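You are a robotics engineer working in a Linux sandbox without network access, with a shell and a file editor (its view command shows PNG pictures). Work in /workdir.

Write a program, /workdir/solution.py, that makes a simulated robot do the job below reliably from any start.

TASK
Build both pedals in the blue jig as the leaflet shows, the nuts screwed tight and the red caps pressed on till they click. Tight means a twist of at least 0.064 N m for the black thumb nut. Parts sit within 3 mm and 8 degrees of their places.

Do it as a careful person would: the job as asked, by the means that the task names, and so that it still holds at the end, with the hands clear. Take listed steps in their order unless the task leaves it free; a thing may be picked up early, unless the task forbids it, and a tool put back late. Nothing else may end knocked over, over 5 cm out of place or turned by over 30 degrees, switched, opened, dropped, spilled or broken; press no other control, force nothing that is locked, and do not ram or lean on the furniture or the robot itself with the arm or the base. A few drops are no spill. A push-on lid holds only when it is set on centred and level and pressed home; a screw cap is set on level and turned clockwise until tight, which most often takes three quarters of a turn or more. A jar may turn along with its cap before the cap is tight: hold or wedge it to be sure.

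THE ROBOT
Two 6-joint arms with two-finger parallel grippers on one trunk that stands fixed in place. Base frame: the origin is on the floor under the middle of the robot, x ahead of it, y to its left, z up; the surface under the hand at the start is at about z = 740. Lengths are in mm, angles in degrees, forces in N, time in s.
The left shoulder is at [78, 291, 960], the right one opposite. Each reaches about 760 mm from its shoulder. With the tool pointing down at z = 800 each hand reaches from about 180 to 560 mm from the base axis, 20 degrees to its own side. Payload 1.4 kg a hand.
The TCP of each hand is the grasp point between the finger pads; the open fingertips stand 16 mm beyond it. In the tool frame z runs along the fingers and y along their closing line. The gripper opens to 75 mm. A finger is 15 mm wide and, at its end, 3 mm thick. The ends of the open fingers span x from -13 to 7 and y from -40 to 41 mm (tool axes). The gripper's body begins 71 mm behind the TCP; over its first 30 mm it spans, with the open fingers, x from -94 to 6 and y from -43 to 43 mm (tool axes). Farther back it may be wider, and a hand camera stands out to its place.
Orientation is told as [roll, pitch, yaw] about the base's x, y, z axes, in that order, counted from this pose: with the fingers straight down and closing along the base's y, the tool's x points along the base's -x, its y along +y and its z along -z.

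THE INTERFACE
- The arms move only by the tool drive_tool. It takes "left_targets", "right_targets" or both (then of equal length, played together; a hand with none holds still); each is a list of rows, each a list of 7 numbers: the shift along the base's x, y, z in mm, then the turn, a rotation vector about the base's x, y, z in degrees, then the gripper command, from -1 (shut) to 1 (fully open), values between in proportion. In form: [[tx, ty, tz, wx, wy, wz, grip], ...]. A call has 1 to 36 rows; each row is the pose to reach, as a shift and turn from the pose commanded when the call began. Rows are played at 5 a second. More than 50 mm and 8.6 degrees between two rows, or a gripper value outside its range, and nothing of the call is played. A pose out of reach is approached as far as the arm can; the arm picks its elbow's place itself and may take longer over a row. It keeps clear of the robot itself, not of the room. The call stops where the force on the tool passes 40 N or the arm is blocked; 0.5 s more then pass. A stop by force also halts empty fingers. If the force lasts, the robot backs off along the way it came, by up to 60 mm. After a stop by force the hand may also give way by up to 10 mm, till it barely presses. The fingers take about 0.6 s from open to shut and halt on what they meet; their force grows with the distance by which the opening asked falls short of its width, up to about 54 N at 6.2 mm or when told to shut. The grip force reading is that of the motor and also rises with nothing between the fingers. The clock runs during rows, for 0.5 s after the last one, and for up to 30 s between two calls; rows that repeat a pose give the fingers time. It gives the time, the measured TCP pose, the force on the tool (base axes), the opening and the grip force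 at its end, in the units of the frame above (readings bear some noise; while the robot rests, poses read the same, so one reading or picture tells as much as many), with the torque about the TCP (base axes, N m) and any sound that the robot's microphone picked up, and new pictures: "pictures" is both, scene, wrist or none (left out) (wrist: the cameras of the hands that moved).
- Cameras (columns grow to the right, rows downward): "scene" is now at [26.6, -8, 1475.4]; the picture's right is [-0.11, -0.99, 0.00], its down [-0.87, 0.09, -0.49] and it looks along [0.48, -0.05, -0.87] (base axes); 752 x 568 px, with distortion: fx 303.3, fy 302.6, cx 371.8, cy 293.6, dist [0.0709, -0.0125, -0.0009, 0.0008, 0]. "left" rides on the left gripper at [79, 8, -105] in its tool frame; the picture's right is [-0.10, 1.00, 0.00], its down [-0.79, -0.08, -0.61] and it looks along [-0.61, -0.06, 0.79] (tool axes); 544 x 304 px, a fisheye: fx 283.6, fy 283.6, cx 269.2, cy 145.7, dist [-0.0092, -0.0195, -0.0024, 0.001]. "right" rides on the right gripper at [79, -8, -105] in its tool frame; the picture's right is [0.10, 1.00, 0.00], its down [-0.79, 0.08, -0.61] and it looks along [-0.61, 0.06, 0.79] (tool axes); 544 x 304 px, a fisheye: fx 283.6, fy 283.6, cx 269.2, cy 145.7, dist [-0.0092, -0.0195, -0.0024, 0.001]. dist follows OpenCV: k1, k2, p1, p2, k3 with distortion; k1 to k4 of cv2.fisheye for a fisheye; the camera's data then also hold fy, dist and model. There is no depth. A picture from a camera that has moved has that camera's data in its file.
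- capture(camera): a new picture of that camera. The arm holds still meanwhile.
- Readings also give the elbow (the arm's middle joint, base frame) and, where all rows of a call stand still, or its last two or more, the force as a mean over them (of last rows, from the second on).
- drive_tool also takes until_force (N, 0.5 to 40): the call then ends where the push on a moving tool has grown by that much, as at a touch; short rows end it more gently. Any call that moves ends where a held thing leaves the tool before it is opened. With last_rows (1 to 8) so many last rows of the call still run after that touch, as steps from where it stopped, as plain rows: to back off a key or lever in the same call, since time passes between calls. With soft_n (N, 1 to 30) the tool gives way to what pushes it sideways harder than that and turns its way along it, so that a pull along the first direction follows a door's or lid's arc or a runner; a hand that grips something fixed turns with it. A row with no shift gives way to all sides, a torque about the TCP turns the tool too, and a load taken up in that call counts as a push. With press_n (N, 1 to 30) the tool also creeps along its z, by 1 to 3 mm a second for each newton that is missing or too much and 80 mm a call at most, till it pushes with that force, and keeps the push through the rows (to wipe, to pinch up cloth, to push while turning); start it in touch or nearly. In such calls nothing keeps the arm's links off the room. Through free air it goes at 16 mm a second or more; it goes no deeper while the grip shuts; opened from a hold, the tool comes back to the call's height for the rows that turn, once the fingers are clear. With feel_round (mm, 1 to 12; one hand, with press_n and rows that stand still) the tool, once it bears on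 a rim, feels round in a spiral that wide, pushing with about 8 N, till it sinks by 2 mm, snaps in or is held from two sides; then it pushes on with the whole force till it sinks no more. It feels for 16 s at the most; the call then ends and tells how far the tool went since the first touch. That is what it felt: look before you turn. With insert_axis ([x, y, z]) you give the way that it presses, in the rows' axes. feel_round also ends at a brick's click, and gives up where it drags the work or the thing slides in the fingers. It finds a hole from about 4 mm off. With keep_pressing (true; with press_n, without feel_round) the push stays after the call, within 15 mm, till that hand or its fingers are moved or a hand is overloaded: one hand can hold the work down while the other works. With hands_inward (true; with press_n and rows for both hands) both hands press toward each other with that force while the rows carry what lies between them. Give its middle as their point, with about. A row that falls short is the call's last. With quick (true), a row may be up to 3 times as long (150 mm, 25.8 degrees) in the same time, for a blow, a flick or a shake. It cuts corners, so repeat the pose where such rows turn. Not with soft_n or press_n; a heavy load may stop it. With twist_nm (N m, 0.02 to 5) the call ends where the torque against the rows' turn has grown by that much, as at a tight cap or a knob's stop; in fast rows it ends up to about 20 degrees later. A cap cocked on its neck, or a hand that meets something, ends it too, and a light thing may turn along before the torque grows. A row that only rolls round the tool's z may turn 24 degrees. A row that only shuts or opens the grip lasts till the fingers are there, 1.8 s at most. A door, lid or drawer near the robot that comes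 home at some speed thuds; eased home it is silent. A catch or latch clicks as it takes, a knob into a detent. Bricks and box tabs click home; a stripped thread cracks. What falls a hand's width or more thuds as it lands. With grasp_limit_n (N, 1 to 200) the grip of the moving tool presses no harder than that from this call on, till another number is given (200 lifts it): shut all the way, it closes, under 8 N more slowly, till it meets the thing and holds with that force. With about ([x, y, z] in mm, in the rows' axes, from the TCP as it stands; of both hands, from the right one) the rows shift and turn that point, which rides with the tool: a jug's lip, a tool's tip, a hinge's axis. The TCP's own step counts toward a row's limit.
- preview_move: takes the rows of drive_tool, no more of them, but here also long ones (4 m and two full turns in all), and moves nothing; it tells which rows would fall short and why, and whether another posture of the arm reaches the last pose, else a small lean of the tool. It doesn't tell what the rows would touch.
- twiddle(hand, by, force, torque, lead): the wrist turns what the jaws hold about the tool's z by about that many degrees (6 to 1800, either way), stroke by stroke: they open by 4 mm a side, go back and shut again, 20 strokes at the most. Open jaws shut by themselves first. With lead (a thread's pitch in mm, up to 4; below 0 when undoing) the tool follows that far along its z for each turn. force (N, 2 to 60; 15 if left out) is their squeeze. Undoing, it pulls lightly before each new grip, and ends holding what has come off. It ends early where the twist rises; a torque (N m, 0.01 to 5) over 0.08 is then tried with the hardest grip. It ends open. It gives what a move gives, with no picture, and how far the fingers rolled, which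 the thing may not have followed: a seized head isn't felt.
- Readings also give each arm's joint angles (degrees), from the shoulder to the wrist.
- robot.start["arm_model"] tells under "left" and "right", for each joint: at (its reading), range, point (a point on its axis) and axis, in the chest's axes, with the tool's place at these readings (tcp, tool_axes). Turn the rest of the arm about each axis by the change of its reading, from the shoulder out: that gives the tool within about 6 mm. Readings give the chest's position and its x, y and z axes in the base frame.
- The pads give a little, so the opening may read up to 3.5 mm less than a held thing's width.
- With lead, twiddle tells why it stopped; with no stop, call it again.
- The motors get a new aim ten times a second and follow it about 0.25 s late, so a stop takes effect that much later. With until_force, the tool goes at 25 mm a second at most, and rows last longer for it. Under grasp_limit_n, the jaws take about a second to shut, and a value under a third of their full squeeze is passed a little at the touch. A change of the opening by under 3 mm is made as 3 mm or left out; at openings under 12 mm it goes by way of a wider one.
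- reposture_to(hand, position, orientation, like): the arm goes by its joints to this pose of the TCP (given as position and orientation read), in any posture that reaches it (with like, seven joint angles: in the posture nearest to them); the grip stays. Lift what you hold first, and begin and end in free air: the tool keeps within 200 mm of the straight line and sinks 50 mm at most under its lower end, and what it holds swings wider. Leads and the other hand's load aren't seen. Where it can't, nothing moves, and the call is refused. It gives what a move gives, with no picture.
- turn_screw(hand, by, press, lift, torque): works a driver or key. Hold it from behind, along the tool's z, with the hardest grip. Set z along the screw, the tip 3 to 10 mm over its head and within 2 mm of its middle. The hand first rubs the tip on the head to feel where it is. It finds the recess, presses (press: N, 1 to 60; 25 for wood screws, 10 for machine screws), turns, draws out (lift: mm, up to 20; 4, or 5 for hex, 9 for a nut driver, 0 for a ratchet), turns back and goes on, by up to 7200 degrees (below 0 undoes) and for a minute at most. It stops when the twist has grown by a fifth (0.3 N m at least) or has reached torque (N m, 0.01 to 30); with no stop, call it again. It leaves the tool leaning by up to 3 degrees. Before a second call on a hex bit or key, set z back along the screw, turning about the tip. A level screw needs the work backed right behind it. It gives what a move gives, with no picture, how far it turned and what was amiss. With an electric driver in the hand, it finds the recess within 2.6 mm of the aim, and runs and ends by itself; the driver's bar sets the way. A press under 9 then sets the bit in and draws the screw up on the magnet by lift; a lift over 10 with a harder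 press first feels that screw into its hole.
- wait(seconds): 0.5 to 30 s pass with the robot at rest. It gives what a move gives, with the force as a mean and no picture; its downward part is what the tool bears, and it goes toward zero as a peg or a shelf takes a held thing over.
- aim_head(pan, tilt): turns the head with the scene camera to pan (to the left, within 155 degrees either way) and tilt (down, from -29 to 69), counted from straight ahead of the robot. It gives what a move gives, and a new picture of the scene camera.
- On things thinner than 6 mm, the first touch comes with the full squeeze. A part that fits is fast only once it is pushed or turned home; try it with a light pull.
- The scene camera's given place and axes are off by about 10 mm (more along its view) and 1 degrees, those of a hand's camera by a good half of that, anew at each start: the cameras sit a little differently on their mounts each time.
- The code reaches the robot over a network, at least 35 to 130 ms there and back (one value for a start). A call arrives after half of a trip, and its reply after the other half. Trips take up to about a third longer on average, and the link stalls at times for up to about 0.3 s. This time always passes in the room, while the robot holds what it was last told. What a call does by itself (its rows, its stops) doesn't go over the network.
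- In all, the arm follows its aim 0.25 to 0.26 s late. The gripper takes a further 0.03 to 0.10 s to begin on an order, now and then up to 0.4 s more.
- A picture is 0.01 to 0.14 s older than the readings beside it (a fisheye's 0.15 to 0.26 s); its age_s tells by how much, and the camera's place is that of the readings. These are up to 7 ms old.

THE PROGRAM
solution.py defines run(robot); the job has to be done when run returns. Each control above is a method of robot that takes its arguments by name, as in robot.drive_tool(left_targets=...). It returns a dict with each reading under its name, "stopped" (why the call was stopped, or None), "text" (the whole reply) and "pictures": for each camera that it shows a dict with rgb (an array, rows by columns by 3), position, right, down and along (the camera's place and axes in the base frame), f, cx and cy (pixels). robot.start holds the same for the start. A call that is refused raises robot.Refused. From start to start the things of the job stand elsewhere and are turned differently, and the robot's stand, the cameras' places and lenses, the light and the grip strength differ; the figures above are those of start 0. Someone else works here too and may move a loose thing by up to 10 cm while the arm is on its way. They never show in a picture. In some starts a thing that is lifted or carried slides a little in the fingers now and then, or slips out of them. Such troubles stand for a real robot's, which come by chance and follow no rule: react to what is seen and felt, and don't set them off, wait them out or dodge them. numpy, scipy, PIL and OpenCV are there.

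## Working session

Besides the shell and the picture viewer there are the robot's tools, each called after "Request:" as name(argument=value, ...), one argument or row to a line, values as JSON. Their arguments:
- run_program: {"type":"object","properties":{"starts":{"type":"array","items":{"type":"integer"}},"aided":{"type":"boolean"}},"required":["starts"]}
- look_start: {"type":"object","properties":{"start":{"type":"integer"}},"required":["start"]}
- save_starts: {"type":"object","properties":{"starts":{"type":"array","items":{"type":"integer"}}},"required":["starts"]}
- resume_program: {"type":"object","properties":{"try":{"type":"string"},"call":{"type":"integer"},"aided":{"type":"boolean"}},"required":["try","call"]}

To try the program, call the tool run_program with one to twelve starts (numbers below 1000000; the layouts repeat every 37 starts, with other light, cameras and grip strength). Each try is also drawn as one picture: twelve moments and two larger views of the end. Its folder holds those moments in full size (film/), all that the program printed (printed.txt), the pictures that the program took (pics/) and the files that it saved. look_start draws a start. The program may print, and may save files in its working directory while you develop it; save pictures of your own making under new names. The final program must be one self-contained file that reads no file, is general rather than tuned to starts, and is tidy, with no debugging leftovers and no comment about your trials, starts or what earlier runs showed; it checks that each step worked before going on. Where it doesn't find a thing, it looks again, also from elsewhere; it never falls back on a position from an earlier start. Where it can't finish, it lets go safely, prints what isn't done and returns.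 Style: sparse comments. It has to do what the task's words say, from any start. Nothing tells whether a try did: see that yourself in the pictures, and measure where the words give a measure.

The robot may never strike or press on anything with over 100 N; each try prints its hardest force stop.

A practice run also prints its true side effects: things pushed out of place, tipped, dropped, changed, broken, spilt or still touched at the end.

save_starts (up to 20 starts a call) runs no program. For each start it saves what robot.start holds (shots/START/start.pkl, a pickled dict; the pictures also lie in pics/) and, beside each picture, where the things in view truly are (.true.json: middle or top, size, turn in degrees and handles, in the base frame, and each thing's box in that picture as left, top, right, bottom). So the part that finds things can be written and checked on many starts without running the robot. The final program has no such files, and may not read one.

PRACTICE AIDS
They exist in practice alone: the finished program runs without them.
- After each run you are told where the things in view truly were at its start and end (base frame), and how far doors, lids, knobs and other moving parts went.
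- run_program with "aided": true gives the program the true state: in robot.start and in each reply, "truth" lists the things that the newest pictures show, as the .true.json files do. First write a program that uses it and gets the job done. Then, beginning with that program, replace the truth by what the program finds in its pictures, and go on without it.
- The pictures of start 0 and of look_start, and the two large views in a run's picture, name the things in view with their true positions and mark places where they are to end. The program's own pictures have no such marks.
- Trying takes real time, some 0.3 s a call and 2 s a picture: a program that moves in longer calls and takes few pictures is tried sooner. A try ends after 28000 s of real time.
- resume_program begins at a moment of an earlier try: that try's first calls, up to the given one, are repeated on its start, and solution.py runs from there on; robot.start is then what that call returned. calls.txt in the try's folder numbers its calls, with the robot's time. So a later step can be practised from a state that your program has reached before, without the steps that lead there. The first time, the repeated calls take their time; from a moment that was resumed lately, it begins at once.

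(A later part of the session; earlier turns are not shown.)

```bash
cd /workdir && cat src/f_cell.py src/g_find.py src/h_work.py
```

```text
class Cell:
    """The workplace as the robot knows it."""

    def __init__(self, robot):
        self.robot = robot
        self.base = Pose((350, 0, TABLE_HEIGHT + THICKNESS))
        self.hands = [Hand(self, side) for side in ('left', 'right')]
        self.board = Thing('board', board_solids())
        self.bench, self.shelf = Thing('bench', bench_solids()), Thing('shelf', [box((-150, 146), (-480, 480), (800, 841), FINGER, False)])
        shoulders = [Turned([(0, 840), (72, 840), (72, 1100), (0, 1100)], FINGER, hand.arm.points[0]) for hand in self.hands]
        self.trunk = Thing('trunk', [box((-150, 167), (-500, 500), (779, 862), FINGER)] + shoulders)
        self.parts = [Thing(kind, SHAPES[kind], Pose(place), spread((0.3, 0.3, 0.2), 0.6)) for kind, place in HOMES]
        self.ghosts = []
        self.settle(self.base)

    def settle(self, base):
        self.base = base
        self.shelf.pose = self.trunk.pose = base.inv()

    def scene(self):
        return [self.board] + self.parts

    def obstacles(self, *but):
        return [self.board, self.bench, self.trunk] + [p for p in self.parts if p not in but and p.hand is None] + self.ghosts

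    def park(self, hand):
        if not hand.parked:
            side = np.sign(hand.arm.points[0, 1])
            place = 270, side * min(390, 480 + side * self.base.p[1]), TABLE_HEIGHT + 260
            self.move(hand, hand.frame.inv() @ Pose(place, attitude(10 * side, 5)), FULL_GAP)
            hand.parked = True

    def travel(self, hand, goal, gap=None):
        self.park(next(other for other in self.hands if other is not hand))
        self.move(hand, goal, gap)

    def move(self, hand, goal, gap=None):
        """Takes a hand through free air to a pose; the fingers go to `gap` on the way."""
        bulk = hand.shape(hand.opening if hand.load is None else max(hand.gap, 0))
        if hand.load is not None:
            bulk = bulk.carrying(hand.load, hand.load.pose)
        elif gap is not None:
            bulk = Bulk(bulk.blocks + hand.shape(gap).blocks) if abs(gap - hand.opening) > 1 else bulk
        room = Room(self.obstacles())
        if gap is not None and hand.load is None and room.clearance(hand.pose, bulk) < 2:
            self.move(hand, goal)
            reply = hand.drive([goal], gap, dwell=3)
        else:
            reply = hand.drive(free_path(hand, goal, room, bulk), gap, pace=30)
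        if not reply['stopped'] and 4.5 < np.linalg.norm(hand.lag) < 15:
            reply = hand.drive([goal], trim=0.7)
        if reply['stopped'] or np.linalg.norm(hand.pose.p - goal.p) > 15:
            raise Trouble('the %s hand did not get through: %s' % (hand.side, reply['stopped']))

    def look(self, hand, *free, learn=True):
        """Takes a picture, and corrects from it the hand's pose and those of the given things."""
        view, scene = hand.view(), self.scene()
        items = [view, *free]
        expected, poses, cov = view.pose, [item.pose for item in items], view.cov
        start, results = [expected] + [thing.rest for thing in free], []
        for widen in (0, 1):
            view.cov = cov + widen * spread(8, 1.5) + (not learn) * spread(1, 0.3)
            for item, pose in zip(items, poses):
                item.pose = pose
            if np.sqrt(np.trace(view.cov[:3, :3])) > 3.5:
                search(view, scene + view.riders, view, only=[t for t in scene if t.trusted and t.hand is None])
            balance(view, scene)
            fit([view], scene, items, reaches=(6, 3, 2), start=start)
            results.append((self.board.found - 0.1 * widen, [item.pose for item in items]))
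            if self.board.found > 0.65:
                break
        if len(results) > 1 and results[0][0] > results[1][0]:
            view.cov, widen = cov, 0
            for item, pose in zip(items, results[0][1]):
                item.pose = pose
            fit([view], scene, items, reaches=(2,), start=start)
        note('look', hand, view, expected, self.board.found, free, poses[1:]) #DEV
        view.good = self.board.found > 0.5 and self.board.shown > 25
        if view.good and learn:
            hand.P[19:22, 19:22] += widen * 25 * np.eye(3)
            hand.learn(view.pose, view.fitted + spread(0.2, 0.06) / 2)
        return view


AREA = np.array([(-115, -410), (390, 410)])
ON_END, ON_BACK, ON_SIDE, INVERTED = np.eye(3), turn(Y, 90), turn(X, 90), turn(X, 180)
RESTS = {'body': (ON_END, ON_BACK, ON_SIDE, INVERTED), 'cap': (ON_END, ON_BACK, INVERTED), 'spindle': (ON_END, turn(Y, 93)),
         'reflector': (ON_END, ON_BACK, ON_SIDE), **{kind: (ON_END, ON_BACK) for kind in RINGS}}
SIGHTS = [(0, 0, 100), (0, 0, 150), (-70, 0, 110), (-90, 0, 170), (-30, 100, 110), (-30, -100, 110)]  # in the tool's frame
LOOKS = {'spindle': (MIRROR, STEEL), 'seal': (GREEN,), 'large bearing': (STEEL, DARK), 'body': (ALLOY,),
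         'small bearing': (STEEL, ROSE), 'bush': (BRASS,), 'nut': (BLACK,), 'cap': (RED,), 'reflector': (AMBER,)}


def unlikeness(colour, stuffs):
    """Squared distance of tints from the shades that these stuffs take on."""
    misses = []
    for stuff in stuffs:
        lit, shaded = tint(COLOURS[stuff])
        hue = 0.055 + 0.09 * np.linalg.norm(lit[1:]) ** 1.5
        tolerance = np.array([0.4, hue, 1.2 * hue])
        offset, way = (colour - shaded) / tolerance, (lit - shaded) / tolerance
        share = np.clip(offset @ way / (way @ way + 1e-6), -0.2, 1.2)
        misses.append(((offset - share[..., None] * way) ** 2).sum(-1))
    return np.min(misses, 0)


def within(points, margin=0.0):
    return ((points[..., :2] > AREA[0] - margin) & (points[..., :2] < AREA[1] + margin)).all(-1)


def floor_at(point):
    return 0.0 if BOARD_X[0] < point[0] < BOARD_X[1] and BOARD_Y[0] < point[1] < BOARD_Y[1] else -THICKNESS


def evidence(view, known, kind):
    """For each pixel: does it show a thing of this kind (1) or not (-1)? Where something known may hide one, 0."""
    uv = np.stack(np.meshgrid(*(np.arange(0.5, n, 2) for n in view.size)), -1)
    ground = view.at_height(uv, -THICKNESS)
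    near = view.inside(uv) & within(ground, 110) & (ground[..., 0] > AREA[0, 0] + 3)
    stuff = np.full(near.shape, FINGER)
    stuff[near] = trace(view, known + view.riders, view.rays(uv[near]))[2]
    twins = unlikeness(tint(COLOURS), LOOKS[kind]).min(1) < 10
    twins[[OTHER, WOOD, MAT]], twins[FINGER] = False, True
    hidden, doubtful = (cv2.resize(cv2.dilate(mask.astype(np.uint8), np.ones((grow, grow))), view.rgb.shape[1::-1]) > 0
                        for mask, grow in ((~np.isin(stuff, (OTHER, WOOD, MAT, BLUE)), 1), (twins[stuff], 3)))
    colour = tint(cv2.GaussianBlur(view.image, (0, 0), 0.6)) - view.cast
    votes = np.tanh((np.minimum(unlikeness(colour, (WOOD, MAT)), 14) - unlikeness(colour, LOOKS[kind])) / 5)
    return np.where(doubtful, 0, np.where(hidden, np.maximum(votes, 0), votes)).astype(np.float32)


class Silhouette:
    """A kind of part as convex pieces, to be matched with the evidence of some views."""

    def __init__(self, kind, views, votes):
        pieces, a = [], np.radians(np.arange(0, 360, 30))
        for solid in SHAPES[kind]:
            if isinstance(solid, Block):
                pieces.append(solid.corners)
            else:
                pieces += [np.vstack([np.c_[r * np.cos(a), r * np.sin(a), z + 0 * a] for r, z in solid.profile[k:k + 2]])
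                           for k in np.flatnonzero(solid.z1 > solid.z0)]
        self.points, self.cuts = np.vstack(pieces), np.cumsum([len(piece) for piece in pieces])[:-1]
        self.middle = (self.points.min(0) + self.points.max(0)) / 2
        self.radius = np.linalg.norm(self.points - self.middle, axis=1).max()
        self.kind, self.views, self.votes = kind, views, votes

    def resting(self, place, R, floor):
        offsets = (self.points - self.middle) @ R.T
        return Pose(np.r_[place[:2], floor - offsets[:, 2].min()] - R @ self.middle, R)

    def draw(self, view, pose):
        """A patch that adds up the evidence inside the outline, less that just around it; and its corner in the picture."""
        uv = view.project(pose @ self.points)
        corner = np.floor(uv.min(0)).astype(int) - 5
        mask = np.zeros(np.minimum(np.ceil(uv.max(0)).astype(int) - corner + 6, 500)[::-1], np.uint8)
        for piece in np.split(np.round((uv - corner) * 16).astype(np.int32), self.cuts):
            cv2.fillConvexPoly(mask, cv2.convexHull(piece), 1, 8, 4)
        return mask, corner

    def scale(self, view, pose):
        return (np.linalg.norm(pose @ self.middle - view.camera.p) / view.f[0] / self.radius) ** 2 * (1 if view.fisheye else 0.4)

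    def score(self, pose):
        total = 0.0
        for view, votes in zip(self.views, self.votes):
            mask, corner = self.draw(view, pose)
            total += float((patch(votes, corner, mask.shape[::-1]) * mask).sum()) * self.scale(view, pose)
        return total

    def merit(self, known, thing):
        """How well the thing's edges, outline and shading agree with the views."""
        inside, outside, area, misses = 0.0, 0.0, 1.0, [np.zeros(1)]
        for view, votes in zip(self.views, self.votes):
            mask, corner = self.draw(view, thing.pose)
            seen = patch(votes, corner, mask.shape[::-1])
            inside += (seen * mask).sum()
            outside += (np.maximum(seen, 0) * (cv2.dilate(mask, np.ones((9, 9))) - cv2.dilate(mask, np.ones((3, 3))))).sum()
            area += (np.abs(seen) * mask).sum()
            uv = np.argwhere(cv2.erode(mask, np.ones((3, 3))))[::3, ::-1] + corner
            uv = uv[view.inside(uv)]
            _, colour, _, owner = trace(view, [thing] + known + view.riders, view.rays(uv))
            miss = (tint(sample(view.image, uv)) - tint(colour))[owner == 0, 0]
            misses += [miss - np.median(miss)] if len(miss) else []
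        thing.parts = thing.found, (inside - outside) / area, np.minimum(np.concatenate(misses) ** 2, 1).mean() #DEV
        return thing.found + 0.6 * (inside - outside) / area - 2 * np.minimum(np.concatenate(misses) ** 2, 1).mean()

    def guesses(self, place, reach):
        """For each way of resting, the best place nearby; best first."""
        steps = np.linspace(-reach, reach, 31)
        shifts = np.stack(np.meshgrid(steps, steps, [0.0]), -1).reshape(-1, 3)
        floors = {floor_at(place + self.radius * d) for d in (X, -X, Y, -Y)}
        found = []
        for rest, floor in itertools.product(RESTS[self.kind], floors):
            upright = abs(rest[2, 2]) > 0.9
            for yaw in range(0, SYMMETRY.get(self.kind, 1) if upright else 360, 6 if self.kind == 'spindle' else 12):
                pose, total = self.resting(place, turn(Z, yaw) @ rest, floor), 0.0
                for view, votes in zip(self.views, self.votes):
                    mask, corner = self.draw(view, pose)
                    moves = view.project(pose @ self.middle + shifts) - view.project(pose @ self.middle)
                    wide = int(min(np.abs(moves).max(), 150)) + 2
                    sums = cv2.matchTemplate(patch(votes, corner - wide, np.add(mask.shape[::-1], 2 * wide)), mask.astype(np.float32), cv2.TM_CCORR)
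                    total = total + sample(sums, moves + wide)[:, 0] * self.scale(view, pose)
                found.append((total.max(), pose.shifted(shifts[total.argmax()])))
        return sorted(found, key=lambda guess: -guess[0])

    def climb(self, pose):
        rng, score = np.random.default_rng(0), self.score(pose)
        for size in np.geomspace(1, 0.15, 260):
            step = rng.standard_normal(6) * (rng.random(6) < 0.5) * size * (2.5, 2.5, 2.5, 0.1, 0.1, 0.1)
            other = pose.turned(rot(step[3:]), pose @ self.middle).shifted(step[:3])
            better = self.score(other)
            if better > score:
                pose, score = other, better
        return score, pose


def patch(image, corner, size):
    out = np.zeros(size[::-1], np.float32)
    low, high = np.maximum(corner, 0), np.minimum(np.add(corner, size), image.shape[::-1])
    if (high > low).all():
        out[low[1] - corner[1]:high[1] - corner[1], low[0] - corner[0]:high[0] - corner[0]] = image[low[1]:high[1], low[0]:high[0]]
    return out


def sightings(view, votes, kind):
    """Places where a view shows something of about the right colour and size; likeliest first."""
    shape = Silhouette(kind, [], [])
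    height = min(shape.middle[2], 25) - 6
    ground = np.stack(np.meshgrid(*(np.arange(a - 80, b + 80, 2.0) for a, b in AREA.T), [height], indexing='ij'), -1)[:, :, 0]
    uv = view.project(ground)
    flat = np.maximum(sample(votes, uv)[..., 0], 0) * view.inside(uv)
    size = min(shape.radius, 40) / 2
    peaks = cv2.GaussianBlur(flat, (0, 0), 0.6 * size) - 1.3 * cv2.GaussianBlur(flat, (0, 0), 1.6 * size)
    tops = np.argwhere((peaks == cv2.dilate(peaks, np.ones((2 * int(size) + 3,) * 2))) & (peaks > 0.03) & within(ground))
    return sorted(((float(peaks[i, j]), ground[i, j]) for i, j in tops), key=lambda top: -top[0])


def find_board(cell, picture):
    """The board's pose in the base frame, from the blue jig and then all edges; None where it does not show."""
    given = camera_pose(picture)
    view = View(picture, given)
    blue = cv2.morphologyEx((tint(view.image)[..., 1:] < (-0.25, -0.15)).all(2).astype(np.uint8), cv2.MORPH_CLOSE, np.ones((5, 5)))
    count, labels, stats, _ = cv2.connectedComponentsWithStats(blue)
    for k in 1 + np.argsort(-stats[1:, cv2.CC_STAT_AREA])[:4]:
        points = view.at_height(np.argwhere(labels == k)[:, ::-1], TABLE_HEIGHT + THICKNESS + JIG_TOP - 4)[:, :2]
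        middle, sides, yaw = cv2.minAreaRect(points.astype(np.float32))
        if 170 < max(sides) < 300 and min(sides) < 130:
            base = Pose((*middle, TABLE_HEIGHT + THICKNESS), turn(Z, wrap(yaw + 90 * (sides[0] > sides[1]), 180))) @ Pose(-X * JIG_X)
            seen = View(picture, base.inv() @ given, cov=hinged(base.local(given.p) * -1 + X * JIG_X, (12, 12, 15), (1.5, 1.5, 2.5)))
            search(seen, [cell.board], seen)
            balance(seen, [cell.board])
            fit([seen], cell.scene(), [seen], reaches=(5, 3, 2, 2))
            if cell.board.found > 0.45:
                R = turn(Z, (given @ seen.pose.inv()).yaw)
                return Pose((*(given.p - R @ seen.pose.p)[:2], TABLE_HEIGHT + THICKNESS), R), seen
    return None, None


def overview(cell):
    """A view from the head, with both hands out of the way."""
    for hand in cell.hands:
        cell.park(hand)
    for pan, tilt in ((0, 58), (-15, 50), (15, 66)):
        base, view = find_board(cell, cell.robot.aim_head(pan=pan, tilt=tilt)['pictures']['scene'])
        if view:
            view.riders = [cell.shelf] + [hand.body() for hand in cell.hands]
            return base, view
    raise Trouble('the board with the jig is not to be seen')


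def vantage(cell, point, taken=(), hands=None):
    """A hand and a pose from which its camera sees the point and much of the board, and not as the views taken did."""
    R = np.array([attitude(heading, tilt) for heading in range(-120, 121, 15) for tilt in range(-20, 41, 10)])
    marks, options = np.array([solid.centre for solid in cell.board.solids if solid.radius < 100]), []
    for hand, sight in itertools.product(hands or cell.hands, SIGHTS):
        p = point - R @ sight
        eye = p + R @ hand.mount.p
        local = (marks - eye[:, None]) @ (R @ hand.mount.R)
        shown = ((np.abs(local[..., :2]) < local[..., 2:] * (1.1, 0.45)).all(2) * 250 / np.linalg.norm(local, axis=2)).sum(1)
        cost = hand.reach(p, R)[1] + awkwardness(R) / 2 + 5 / (1 + shown / 3)
        cost += np.linalg.norm(eye - point, axis=1) / 60 + np.linalg.norm(p - hand.pose.p, axis=1) / 300 + hand.parked
        for view in taken:
            cost += 8 * np.exp(7 * (unit(eye - point) @ unit(view.camera.p - point) - 1))
        options += [(cost[k], hand, Pose(p[k], R[k])) for k in np.flatnonzero(np.isfinite(cost))]
    room, solid, best = Room(cell.obstacles()), Room(cell.scene()).points - point, (np.inf, None, None)
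    for cost, hand, pose in sorted(options, key=lambda option: option[0]):
        if cost < best[0] and room.clearance(pose, hand.shape(FULL_GAP)) > 8:
            way = unit(pose @ hand.mount.p - point)
            hiding = (solid @ way > 15) & (np.linalg.norm(np.cross(solid, way), axis=1) < 14)
            best = min(best, (cost + min(hiding.sum() / 20, 4), hand, pose), key=lambda option: option[0])
    if best[1] is None:
        raise Trouble('no hand can look at that place')
    return best[1:]


def glance(cell, point, taken=(), hands=None):
    hand, pose = vantage(cell, point, taken, hands)
    cell.travel(hand, pose, FULL_GAP)
    return cell.look(hand)


def haze(height):
    return Thing('haze', [box(*AREA.T, (0, height), OTHER, False)])


def candidates(known, kind, views, place):
    """Things of this kind, posed near the place, that could explain the views; each with its merit, the best first."""
    shape = Silhouette(kind, views, [evidence(view, known, kind) for view in views])
    poses, found = [], []
    for _, pose in shape.guesses(place, 30):
        if len(poses) < 7 and all(angle(pose.axis, other.axis) > 35 or kind in SYMMETRY and abs(pose.R[:, 1] @ other.R[:, 1]) < 0.8
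                                  for other in poses):
            poses.append(pose)
    for pose in poses:
        pose = shape.climb(pose)[1]
        thing = Thing(kind, SHAPES[kind], pose, hinged(pose.R @ shape.middle, 2.5, 6))
        fit(views, known + [thing], [thing], only=[thing], reaches=(5, 4, 3, 2))
        found.append((shape.merit(known, thing), thing))
    return sorted(found, key=lambda pair: -pair[0])


SQUEEZE = {'seal': 14, 'cap': 22}
GRIP_FORCE = 30
HOPS = [(0, 0), (0, 0), (0.7, 0), (-0.7, 0), (0, 0.6), (0, -0.6), (1.4, 0), (-1.4, 0), (0.7, 0.6), (-0.7, -0.6), (2.2, 0), (-2.2, 0)]
TOES = np.array([(6.3, 0, 15.1), (-5.7, 0, 15.1)])


def ground_axes(hand):
    """Level directions away from the shoulder and across."""
    away = unit((hand.pose.p - hand.cell.base.local(hand.arm.points[0])) * (1, 1, 0))
    return np.array([away, np.cross(Z, away)])


def line_up(cell, hand, goal, free, tolerance, tries=4):
    """Looks and corrects till the tool stands at goal(). Only the way across is trimmed finely: the arm does not hold the other."""
    for k in range(tries):
        cell.look(hand, *free)
        miss = hand.pose.minus(goal())
        away, across = ground_axes(hand) @ miss[:3]
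        say('    miss %.1f %.1f %.1f' % (away, across, miss[2]), f1(np.degrees(miss[3:])), st(hand)) #DEV
        if abs(across) < tolerance and abs(away) < tolerance + 1.2 and np.degrees(np.linalg.norm(miss[3:5])) < 1.5 or k == tries - 1:
            break
        hand.drive([goal()], pace=1.2 if np.linalg.norm(miss[:3]) < 5 else 4, trim=0.25)


def blocked(hand):
    return hand.lag[2] > 2.2 and hand.force[2] > 3


def pick(cell, thing, leg):
    hand, grip = leg.hand, leg.grip
    held = thing.pose.inv() @ leg.source @ grip.pose
    cell.travel(hand, (thing.pose @ held).shifted(Z * 30), grip.opening)
    cell.look(hand, thing)
    hand.drive([(thing.pose @ held).shifted(Z * z) for z in (22, 0)], pace=7, dwell=2)
    line_up(cell, hand, lambda: thing.pose @ held, [thing], 1.0, 3)
    r = hand.drive([hand.pose], 0, dwell=6, loose=True, grasp_limit_n=SQUEEZE.get(thing.kind, GRIP_FORCE))
    say('  shut', st(hand, r)) #DEV
    cell.look(hand, thing)
    pose = hand.pose.inv() @ thing.pose @ held @ grip.pose.inv()
    thing.put(pose, hinged(pose.R @ grip.point, (0.5, 0.3, 0.5), (1, 2, 1.5)), hand)
    hand.load = thing
    hand.drive([hand.pose.shifted(Z * (16 if thing.kind in RINGS else 24))], pace=7, loose=True)
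    cell.look(hand, thing)
    thing.rest = thing.pose


def tool_for(thing, target, like):
    """The tool's pose that brings the held thing to the target; a round thing keeps the hand as near to `like` as it can."""
    if thing.kind in SYMMETRY:
        return target @ thing.pose.inv()
    R = swing(like.R @ thing.pose.axis, target.axis) @ like.R
    return Pose(target.p - R @ thing.pose.p, R)


def lower(cell, thing, leg, seat, marks, guides=()):
    """Lowers the held thing onto seat(), past marks (height, tolerance); where it lands on an edge it is lifted and aimed anew."""
    hand, offset = leg.hand, np.zeros(3)
    like = leg.target @ leg.grip.pose

    def tool(height):
        return tool_for(thing, seat().shifted(seat().axis * height + offset), like)

    cell.travel(hand, tool(marks[0][0] + 10))
    hand.drive([tool(marks[0][0])], pace=4)
    hops, k, height, tolerance = iter(HOPS[1:]), 1, *marks[0]
    while k < len(marks):
        if tolerance:
            line_up(cell, hand, lambda: tool(height), [thing, *guides], tolerance)
        far = height - marks[k][0] > 15
        hand.drive([tool(marks[k][0])], pace=8 if far else 2, dwell=1 if far else 2, loose=True)
        reached = (where(thing).p - seat().p)[2]
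        say('  to %.0f at %.1f' % (marks[k][0], reached), f1(ground_axes(hand) @ (hand.pose.p - tool(reached).p)), st(hand)) #DEV
        if not blocked(hand):
            offset, (height, tolerance), k = 0 * offset, marks[k], k + 1
            continue
        hop = next(hops, None)
        height, tolerance = reached + 5, 0.35
        hand.drive([hand.pose.shifted(Z * 9)], pace=5, dwell=0, loose=True)
        if hop is None:
            raise Trouble('the %s does not go on' % thing.kind)
        offset = np.array(hop) @ ground_axes(hand)
        hand.drive([tool(height)], pace=1.5)


def let_go(cell, thing, leg, pose, cov, rise):
    hand = leg.hand
    r = hand.drive([], leg.grip.opening, dwell=4)
    say('  open', st(hand, r)) #DEV
    thing.put(pose, cov)
    hand.load = None
    hand.drive([hand.pose.shifted(Z * rise)], pace=10, loose=True)


def toe_pose(point, R):
    """The tool's pose that puts the lowest corner of the fingertips at a point."""
    return Pose(point - R @ TOES[(TOES @ R[2]).argmin()], R)
```

```bash
cd /workdir && cat dev/hooks.py dev/lib.py dev/x2.py dev/x3.py dev/x3b.py dev/x4.py t2.py
```

```text
import pickle, time as _time
LOG=[]; _T0=_time.time()
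def f1(v): return '['+' '.join('%.1f'%a for a in np.ravel(v))+']'
def f6(e): return f1(e[:3])+f1(np.degrees(e[3:]))
def say(*a): print(*a,flush=True)
def note(tag,hand,view,expected,found,free,poses):
    n=len(LOG); cell=hand.cell
    rec=dict(n=n,side=hand.side,rgb=view.rgb,lens=(view.f,view.c,view.dist,view.fisheye),pose=(view.pose.p,view.pose.R),expected=(expected.p,expected.R),mount=(view.mount.p,view.mount.R),cov=view.cov,gap=hand.gap,
        read=(hand.read.p,hand.read.R),q=hand.q,slack=hand.slack,base=(cell.base.p,cell.base.R),found=found,
        edges=(view.edges.uv.astype('f2'),view.miss.astype('f2'),view.weight.astype('f2')),uv=view.edges.uv.astype('f4'),
        parts=[(t.kind,t.pose.p,t.pose.R,t.hand is not None,t.trusted,t in free,t.cov,poses[free.index(t)].p if t in free else None,poses[free.index(t)].R if t in free else None) for t in cell.parts])
    LOG.append(n); pickle.dump(rec,open('look_%03d.pkl'%n,'wb'))
    say('  #%d %s %d %.2f e%s'%(n,hand.side[0],len(view.miss),found,f6(view.pose.minus(expected))),*['| %s %d %.2f d%s'%(t.kind,t.shown,t.found,f6(t.pose.minus(p))) for t,p in zip(free,poses)])
def cheat(cell):
    truth=cell.robot.start['truth']
    O=np.mean([t['centre'] for t in truth if t['name']=='large pedal bearing'],0); O[2]=752
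    cell.settle(Pose(O))
    for t in truth:
        if t['name']=='pedal body': cell.parts.append(Thing('body',SHAPES['body'],Pose(np.array(t['centre'])-O-Z*40,turn(Z,t['yaw']+90)),spread(.7,.7)))
class Counted:
    def __init__(s,robot,n=0,start=None): s._r=robot; s.time=0; s.n=n; s.start=start or robot.start; s.Refused=robot.Refused
    def __getattr__(s,name):
        f=getattr(s._r,name)
        def call(**k):
            s.n+=1; s.last=f(**k); s.time=s.last.get('time',s.time)
            with open('replies.pkl','ab') as o: pickle.dump((s.n,name,k,{a:b for a,b in s.last.items() if a not in('pictures',)}),o)
            return s.last
        return call
import io as _io, sys as _sys
class _P(pickle.Pickler):
    def persistent_id(s,o):
        if isinstance(o,Counted): return ('robot',)
        if isinstance(o,type) and globals().get(o.__name__) is o: return ('class',o.__name__)
        if isinstance(o,list):
            for k,v in SHAPES.items():
                if o is v: return ('shape',k)
    def reducer_override(s,o):
        if isinstance(o,(Block,Turned)): o.outlines={}
        if isinstance(o,Hand): o.shapes={}
        return NotImplemented
def checkpoint(c,extra=None):
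    n=c.robot.n
    with open('state_%03d.pkl'%n,'wb') as f: _P(f).dump((n,len(LOG),c,extra))
    say('== checkpoint',n,'t %.0f'%c.robot.time,'real %.0f'%(_time.time()-_T0))
def restore(robot):
    import base64,zlib
    r=Counted(robot)
    class U(pickle.Unpickler):
        def persistent_load(s,p): return r if p[0]=='robot' else globals()[p[1]] if p[0]=='class' else SHAPES[p[1]]
    r.n,k,c,extra=U(_io.BytesIO(zlib.decompress(base64.b64decode(STATE)))).load()
    LOG.extend(range(k)); r.last=robot.start
    c.board=Thing('board',board_solids())
    for p in c.parts: p.skin=Thing(p.kind,p.solids).skin
    return c,extra
def hd(R): return round(np.degrees(np.arctan2(-R[0,1],R[1,1]))),round(np.degrees(np.arctan2(-R[2,0],-R[2,2])))
def st(hand,r=None): return 'gap %.1f F%s lag%s %s'%(hand.gap,f1(hand.force),f1(hand.lag),(r['stopped'] or '') if r else '')+(' '.join(l for l in r['text'].split('\n') if 'sound' in l or 'hear' in l) if r else '')
def say(*a):
    with open('log.txt','a') as f: print(*a,file=f)
import sys,pickle,glob,json,os,time
for _f in sorted(glob.glob('/workdir/src/[a-y]_*.py')): exec(compile(open(_f).read(),_f,'exec'))
from PIL import Image
np.set_printoptions(precision=2,suppress=True,linewidth=200)
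class Fake:
    def __init__(s,n): s.start=pickle.load(open(f'/workdir/shots/{n}/start.pkl','rb'))
def draw(v,sc=2,crop=None,dots=True):
    im=cv2.resize(v.rgb,None,fx=sc,fy=sc,interpolation=cv2.INTER_CUBIC)
    if dots:
      for u,n,m,w in zip(v.edges.uv,v.edges.normal,v.miss,v.weight):
        c=(0,255,0) if w>.3 and abs(m)<1 else (255,0,255) if w>.3 else (255,0,0)
        cv2.circle(im,tuple(np.round(((u+.5)*sc-.5)*8).astype(int)),9,c,-1,cv2.LINE_AA,3)
    if v.fisheye: im=im[::-1,::-1]
    if crop: im=im[int(crop[1]*sc):int(crop[3]*sc),int(crop[0]*sc):int(crop[2]*sc)]
    return np.ascontiguousarray(im)
def sheet(ims,cols,f='/workdir/pics/a.png'):
    w=max(i.shape[1] for i in ims);h=max(i.shape[0] for i in ims)
    M=Image.new('RGB',(w*min(cols,len(ims)),h*((len(ims)+cols-1)//cols)))
    for k,i in enumerate(ims): M.paste(Image.fromarray(np.ascontiguousarray(i)),(k%cols*w,k//cols*h))
    M.save(f)
def hd(R): return round(np.degrees(np.arctan2(-R[0,1],R[1,1]))),round(np.degrees(np.arctan2(-R[2,0],-R[2,2])))
def f1(v): return '['+' '.join('%.1f'%a for a in np.ravel(v))+']'
def f6(e): return f1(e[:3])+f1(np.degrees(e[3:]))
class FH:
    pass
def rundir(n): return sorted(glob.glob('/workdir/runs/%03d_*'%n))[0] if isinstance(n,int) else '/workdir/runs/'+n
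def load(run,n):
    """-> view, things (board first), record"""
    r=pickle.load(open(rundir(run)+'/look_%03d.pkl'%n,'rb'))
    f,c,d,fe=r['lens']; h=FH(); h.pose=Pose(*r['pose'])
    rgb=r['rgb'] if 'rgb' in r else cv2.imdecode(r['png'],1)
    v=View(dict(rgb=rgb,f=f[0],fy=f[1],cx=c[0],cy=c[1],dist=d,model='fisheye' if fe else ''),h.pose,Pose(*r['mount']),r['cov'],h)
    fg=Thing('fingers',finger_solids(r['gap'])); fg.hand=h; fg.trusted=False; v.riders=[fg]
    T=[Thing('board',board_solids())]
    for k,p,R,inh,tr,free,cov,p0,R0 in r['parts']:
        t=Thing(k,SHAPES[k],Pose(p,R),cov); t.hand=h if inh else None; t.trusted=tr; t.free=free; t.before=Pose(p0,R0) if free else None; T.append(t)
    T[0].free=False
    return v,T,r
def zoom(v,pt,half=45,sc=5,dots=True):
    u=v.project(pt); x,y=(v.size-1-u) if v.fisheye else u
    x=np.clip(x,half,v.size[0]-half); y=np.clip(y,half,v.size[1]-half)
    return draw(v,sc,(int(x-half),int(y-half),int(x+half),int(y+half)),dots)
def replies(run):
    out=[]
    with open(rundir(run)+'/replies.pkl','rb') as f:
        while 1:
            try: out.append(pickle.load(f))
            except EOFError: return out
def origin(n):
    lb=[t['centre'] for c in ('scene','left','right') for t in json.load(open(f'/workdir/shots/{n%37}/pics/000_{c}.true.json'))['things'] if t['name']=='large pedal bearing']
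    O=np.mean(np.unique(lb,axis=0),0); O[2]=752; return O
def true_bodies(n):
    th={tuple(t['centre']):t for c in ('scene','left','right') for t in json.load(open(f'/workdir/shots/{n%37}/pics/000_{c}.true.json'))['things'] if t['name']=='pedal body'}
    return [(np.array(k)-origin(n),t['yaw'],t['tilt']) for k,t in th.items()]


def fetch(c,kind,s,z,rise,drops,y=0):
    th=max([p for p in c.parts if p.kind==kind and not getattr(p,'done',0)],key=lambda p:p.pose.p[1]*s)
    leg,=Router(c,th,c.obstacles(th),Stop(th.pose,15),[Stop(Pose((JIG_X,s*64+y,z)),rise,drops)]).legs()
    say(kind,s,leg.hand.side,hd((leg.source@leg.grip.pose).R),hd((leg.target@leg.grip.pose).R),leg.drop,f1(leg.grip.point),f1(leg.grip.pose.local(leg.grip.point)))
    for o in c.hands:
        if o is not leg.hand: c.park(o)
    pick(c,th,leg); th.done=1
    return th,leg
def fitted(c,kind,s): return [p for p in c.parts if p.kind==kind and getattr(p,'done',0) and p.hand is None and p.pose.p[1]*s>0][0]
def seat_of(c,s,leg):
    b=fitted(c,'body',s)
    return lambda:Pose(b.pose@(0,(leg.target.p[1]-64*s),leg.target.p[2]-28),swing(Z,b.pose.axis)@leg.target.R)
def patch(c):
    L,R=c.hands
    for p in c.parts:
        p.rest=p.pose
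        if getattr(p,'done',0):
            z={'body':28,'spindle':4,'seal':24,'large bearing':28,'small bearing':102}[p.kind]
            p.put(Pose((JIG_X,64*np.sign(p.pose.p[1]),z),turn(Z,60*round(p.pose.yaw/60)*(p.kind=='spindle'))),hinged(Z*(10-z),(.25,.25,.1),(.35,.35,1)))
    L.x[19:22]=R.x[19:22]*0; L.P+=np.diag(L.SPREADS**2)*.1
    sb=fitted(c,'small bearing',1); sb.put(Pose((JIG_X,64,122)),spread((1,1,5),5)); sb.trusted=False
def mom(h,r): return 'M[%.2f %.2f %.2f] gf %.1f'%(*r[h.side+'_moment'],r[h.side+'_grip_force'])


def fetch(c,kind,s,z,rise,drops,y=0):
    th=max([p for p in c.parts if p.kind==kind and not getattr(p,'done',0)],key=lambda p:p.pose.p[1]*s)
    leg,=Router(c,th,c.obstacles(th),Stop(th.pose,15),[Stop(Pose((JIG_X,s*64+y,z)),rise,drops)]).legs()
    say(kind,s,leg.hand.side,hd((leg.source@leg.grip.pose).R),hd((leg.target@leg.grip.pose).R),leg.drop,f1(leg.grip.point),f1(leg.grip.pose.local(leg.grip.point)))
    for o in c.hands:
        if o is not leg.hand: c.park(o)
    pick(c,th,leg); th.done=1
    return th,leg
def fitted(c,kind,s): return [p for p in c.parts if p.kind==kind and getattr(p,'done',0) and p.hand is None and p.pose.p[1]*s>0][0]
def seat_of(c,s,leg):
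    b=fitted(c,'body',s)
    return lambda:Pose(b.pose@(0,(leg.target.p[1]-64*s),leg.target.p[2]-28),swing(Z,b.pose.axis)@leg.target.R)
def patch(c):
    L,R=c.hands
    for p in c.parts:
        p.rest=p.pose
        if getattr(p,'done',0):
            z={'body':28,'spindle':4,'seal':24,'large bearing':28,'small bearing':102}[p.kind]
            p.put(Pose((JIG_X,64*np.sign(p.pose.p[1]),z),turn(Z,60*round(p.pose.yaw/60)*(p.kind=='spindle'))),hinged(Z*(10-z),(.25,.25,.1),(.35,.35,1)))
    L.x[19:22]=R.x[19:22]*0; L.P+=np.diag(L.SPREADS**2)*.1
    sb=fitted(c,'small bearing',1); sb.put(Pose((JIG_X,64,122)),spread((1,1,5),5)); sb.trusted=False
def mom(h,r): return 'M[%.2f %.2f %.2f] gf %.1f'%(*r[h.side+'_moment'],r[h.side+'_grip_force'])
def run(robot):
    c,(th,leg)=restore(robot); L,R=c.hands
    body=fitted(c,'body',-1)
    c.park(R)
    cap=Thing('cap',SHAPES['cap'],Pose((165,300,0)),spread((2,2,.3),1)); c.parts.append(cap)
    for hd_,t,z in((0,10,45),(-50,35,25),(50,35,25)):
        c.travel(L,Pose((165,300,28+z),attitude(hd_,t)),60); c.look(L,cap); say('cap',f1(cap.pose.p),cap.found)
    th,leg=fetch(c,'cap',-1,104,28,(0,))
    h=leg.hand
    seat=seat_of(c,-1,leg); lower(c,th,leg,seat,[(28,.8),(9,.5),(5,0)],[body])
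    checkpoint(c,(th,leg))
    for z in (3,1):
        r=h.drive([tool_for(th,seat().shifted(Z*z),h.pose)],pace=1,dwell=2,loose=True); v=c.look(h,th,learn=False); say(z,f1((v.pose@th.pose).p),st(h,r))
    at=tool_for(th,seat(),h.pose)
    for F in (4,8,12,16,20,25,30):
        r=h.drive([h.pressing(at,F)],pace=1.5,dwell=2,loose=True); v=c.look(h,th,learn=False); say('F',F,f1((v.pose@th.pose).p),f6(v.pose.minus(at)),st(h,r),mom(h,r))
        if 'click' in r['text']: break
    h.drive([at],pace=4)
    let_go(c,th,leg,seat(),spread((.3,.3,2),1),35); c.look(h,th); say('lies',f1(th.pose.p),th.found)
    checkpoint(c)
    for y in (36.9,-36.9):
        th,leg=fetch(c,'reflector',-1,34,62,np.arange(0,20,2.),y); h=leg.hand
        seat=seat_of(c,-1,leg)
        try: lower(c,th,leg,seat,[(65,.3),(55,0),(30,0),(max(leg.drop,8),0)],[body])
        except Trouble as e: say(e); return
        let_go(c,th,leg,seat(),spread((.3,.3,5),1),35); c.look(h,th); say('lies',f1(th.pose.p),th.found)
        checkpoint(c)
def run(robot):
    c,(th,leg)=restore(robot); L,R=c.hands
    body=fitted(c,'body',-1)
    c.park(R)
    cap=Thing('cap',SHAPES['cap'],Pose((165,300,0)),spread((2,2,.3),1)); c.parts.append(cap)
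    for hd_,t,z in((0,10,45),(-50,35,25),(50,35,25)):
        c.travel(L,Pose((165,300,28+z),attitude(hd_,t)),60); c.look(L,cap); say('cap',f1(cap.pose.p),cap.found)
    th,leg=fetch(c,'cap',-1,104,28,(0,))
    h=leg.hand
    seat=seat_of(c,-1,leg); lower(c,th,leg,seat,[(28,.8),(9,.5),(5,0)],[body])
    checkpoint(c,(th,leg))
    for z in (3,1):
        r=h.drive([tool_for(th,seat().shifted(Z*z),h.pose)],pace=1,dwell=2,loose=True); v=c.look(h,th,learn=False); say(z,f1((v.pose@th.pose).p),st(h,r))
    at=tool_for(th,seat(),h.pose)
    for F in (4,8,12,16,20,25,30):
        r=h.drive([h.pressing(at,F)],pace=1.5,dwell=2,loose=True); v=c.look(h,th,learn=False); say('F',F,f1((v.pose@th.pose).p),f6(v.pose.minus(at)),st(h,r),mom(h,r))
        if 'click' in r['text']: break
    h.drive([at],pace=4)
    let_go(c,th,leg,seat(),spread((.3,.3,2),1),35); c.look(h,th); say('lies',f1(th.pose.p),th.found)
    checkpoint(c)
    for y in (36.9,-36.9):
        th,leg=fetch(c,'reflector',-1,34,62,np.arange(0,20,2.),y); h=leg.hand
        seat=seat_of(c,-1,leg)
        try: lower(c,th,leg,seat,[(65,.3),(55,0),(30,0),(max(leg.drop,8),0)],[body])
        except Trouble as e: say(e); return
        let_go(c,th,leg,seat(),spread((.3,.3,5),1),35); c.look(h,th); say('lies',f1(th.pose.p),th.found)
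        checkpoint(c)


def run(robot):
    c=Cell(Counted(robot)); robot=c.robot
    for h in c.hands: say('cal',h.calibrate(robot.start['pictures'][h.side]))
    c.settle(c.base); c.ghosts=[haze(90)]
    base,scene=overview(c); c.settle(base); say('base',f1(base.p),'%.1f'%base.yaw)
    seen={k:sightings(scene,evidence(scene,c.scene(),k),k) for k in ('body','cap')}
    for k in seen: say(k,[('%.2f'%s,f1(p[:2])) for s,p in seen[k][:5]])
    data=dict(scene=(robot.last['pictures']['scene'],scene.pose.p,scene.pose.R,scene.cast),seen=seen,looks=[],hands=[(h.pose.p,h.pose.R) for h in c.hands],base=(base.p,base.R))
    todo=[(k,p) for k in seen for s,p in seen[k][:2]]
    for h,s in zip(c.hands,(1,-1)):
        glance(c,np.array((75,60*s,0.)),hands=[h])
        for k,p in todo:
            if (p[1]+base.p[1])*s>0:
                views=[]; ids=[]
                for n in range(3):
                    views.append(glance(c,p,views,hands=[h] if s>0 else None)); ids.append(len(LOG)-1)
                    say(k,f1(p),hd(views[-1].pose.R),f1(views[-1].pose.p),'t %.0f'%robot.time)
                data['looks'].append((k,p,ids))
    pickle.dump(data,open('data.pkl','wb'))
    for h in c.hands: c.park(h)
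    checkpoint(c)
exec(open('dev/lib.py').read())
SPOTS=[(x,s*y) for x,y in ((50,0),(55,70),(55,125),(45,190),(45,250),(150,165),(175,265)) for s in (1,-1) if y or s>0]
def spots(c,th,room):
    sh=Silhouette(th.kind,[],[]); out=[]
    for place in SPOTS:
        for rest,yaws,cost in ((ON_END,range(0,SYMMETRY.get(th.kind,1),30),0),(ON_BACK,range(0,360,30),1),(ON_SIDE,range(0,360,30)if th.kind=='body' else [],2)):
            for yaw in yaws:
                pose=sh.resting(np.array(place),turn(Z,yaw)@rest,0)
                local=pose.local(room.points[room.points[:,2]>1])
                local=local[np.linalg.norm(local-sh.middle,axis=1)<sh.radius+12]
                if not len(local) or min(s.distance(local).min() for s in th.solids)>10: out.append(Stop(pose,10,(0,),cost))
    return out
def rl(R): return round(np.degrees(np.arcsin(R[2,1]))),round(np.degrees(np.arccos(-R[2,2])))
def show(legs): return ' > '.join('%s %s%s%s g%s d%.0f %s'%(l.hand.side[0],hd((l.source@l.grip.pose).R),rl((l.source@l.grip.pose).R),hd((l.target@l.grip.pose).R),f1(l.grip.point[1:]),l.grip.pose.local(l.grip.point)[2],f1(l.target.p[:2]) if l is not legs[-1] else '') for l in legs)+(' cost %.1f'%legs[0].cost if legs else 'NONE')
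caps=pickle.load(open('dev/caps.pkl','rb'))
for n in map(int,sys.argv[1:]):
    c=Cell(Fake(n)); c.settle(Pose(origin(n)))
    todo=[]
    for (p,yaw,tilt) in true_bodies(n):
        if tilt<20 and p[0]<200: continue
        for flip in ((0,180) if tilt>20 else (0,)):
            R=turn(Z,yaw+90+flip)@turn(Y,tilt if tilt>20 else 0)
            if n==15 and p[1]>0: R=turn(Z,yaw+flip+90)@turn(X,90); p=np.array((216,143,31.))
            todo.append(Thing('body',SHAPES['body'],Pose(p-R@(0,0,40),R)))
    for p,ax in caps.get(n,[]):
        if 210<p[0]<300:
            for s in (1,-1):
                R=swing(Z,s*ax) if abs(ax[2])<.5 else np.eye(3)
                todo.append(Thing('cap',SHAPES['cap'],Pose(p-R@(0,0,13.5),R)))
    for th in todo:
            t0=time.time(); room=Room(c.obstacles())
            goal=[Stop(Pose((JIG_X,64*s,28 if th.kind=='body' else 104)),100 if th.kind=='body' else 28) for s in (1,-1)]
            r=Router(c,th,c.obstacles(),Stop(th.pose,15),goal,spots(c,th,room)); t1=time.time(); legs=r.legs(3)
            print(n,th.kind,f1(th.pose@(0,0,40 if th.kind=='body' else 13.5)),'ax',f1(th.pose.R[:2,2]),show(legs),'%.0f+%.0fs'%(t1-t0,time.time()-t1),len(r.grips),flush=True)
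```

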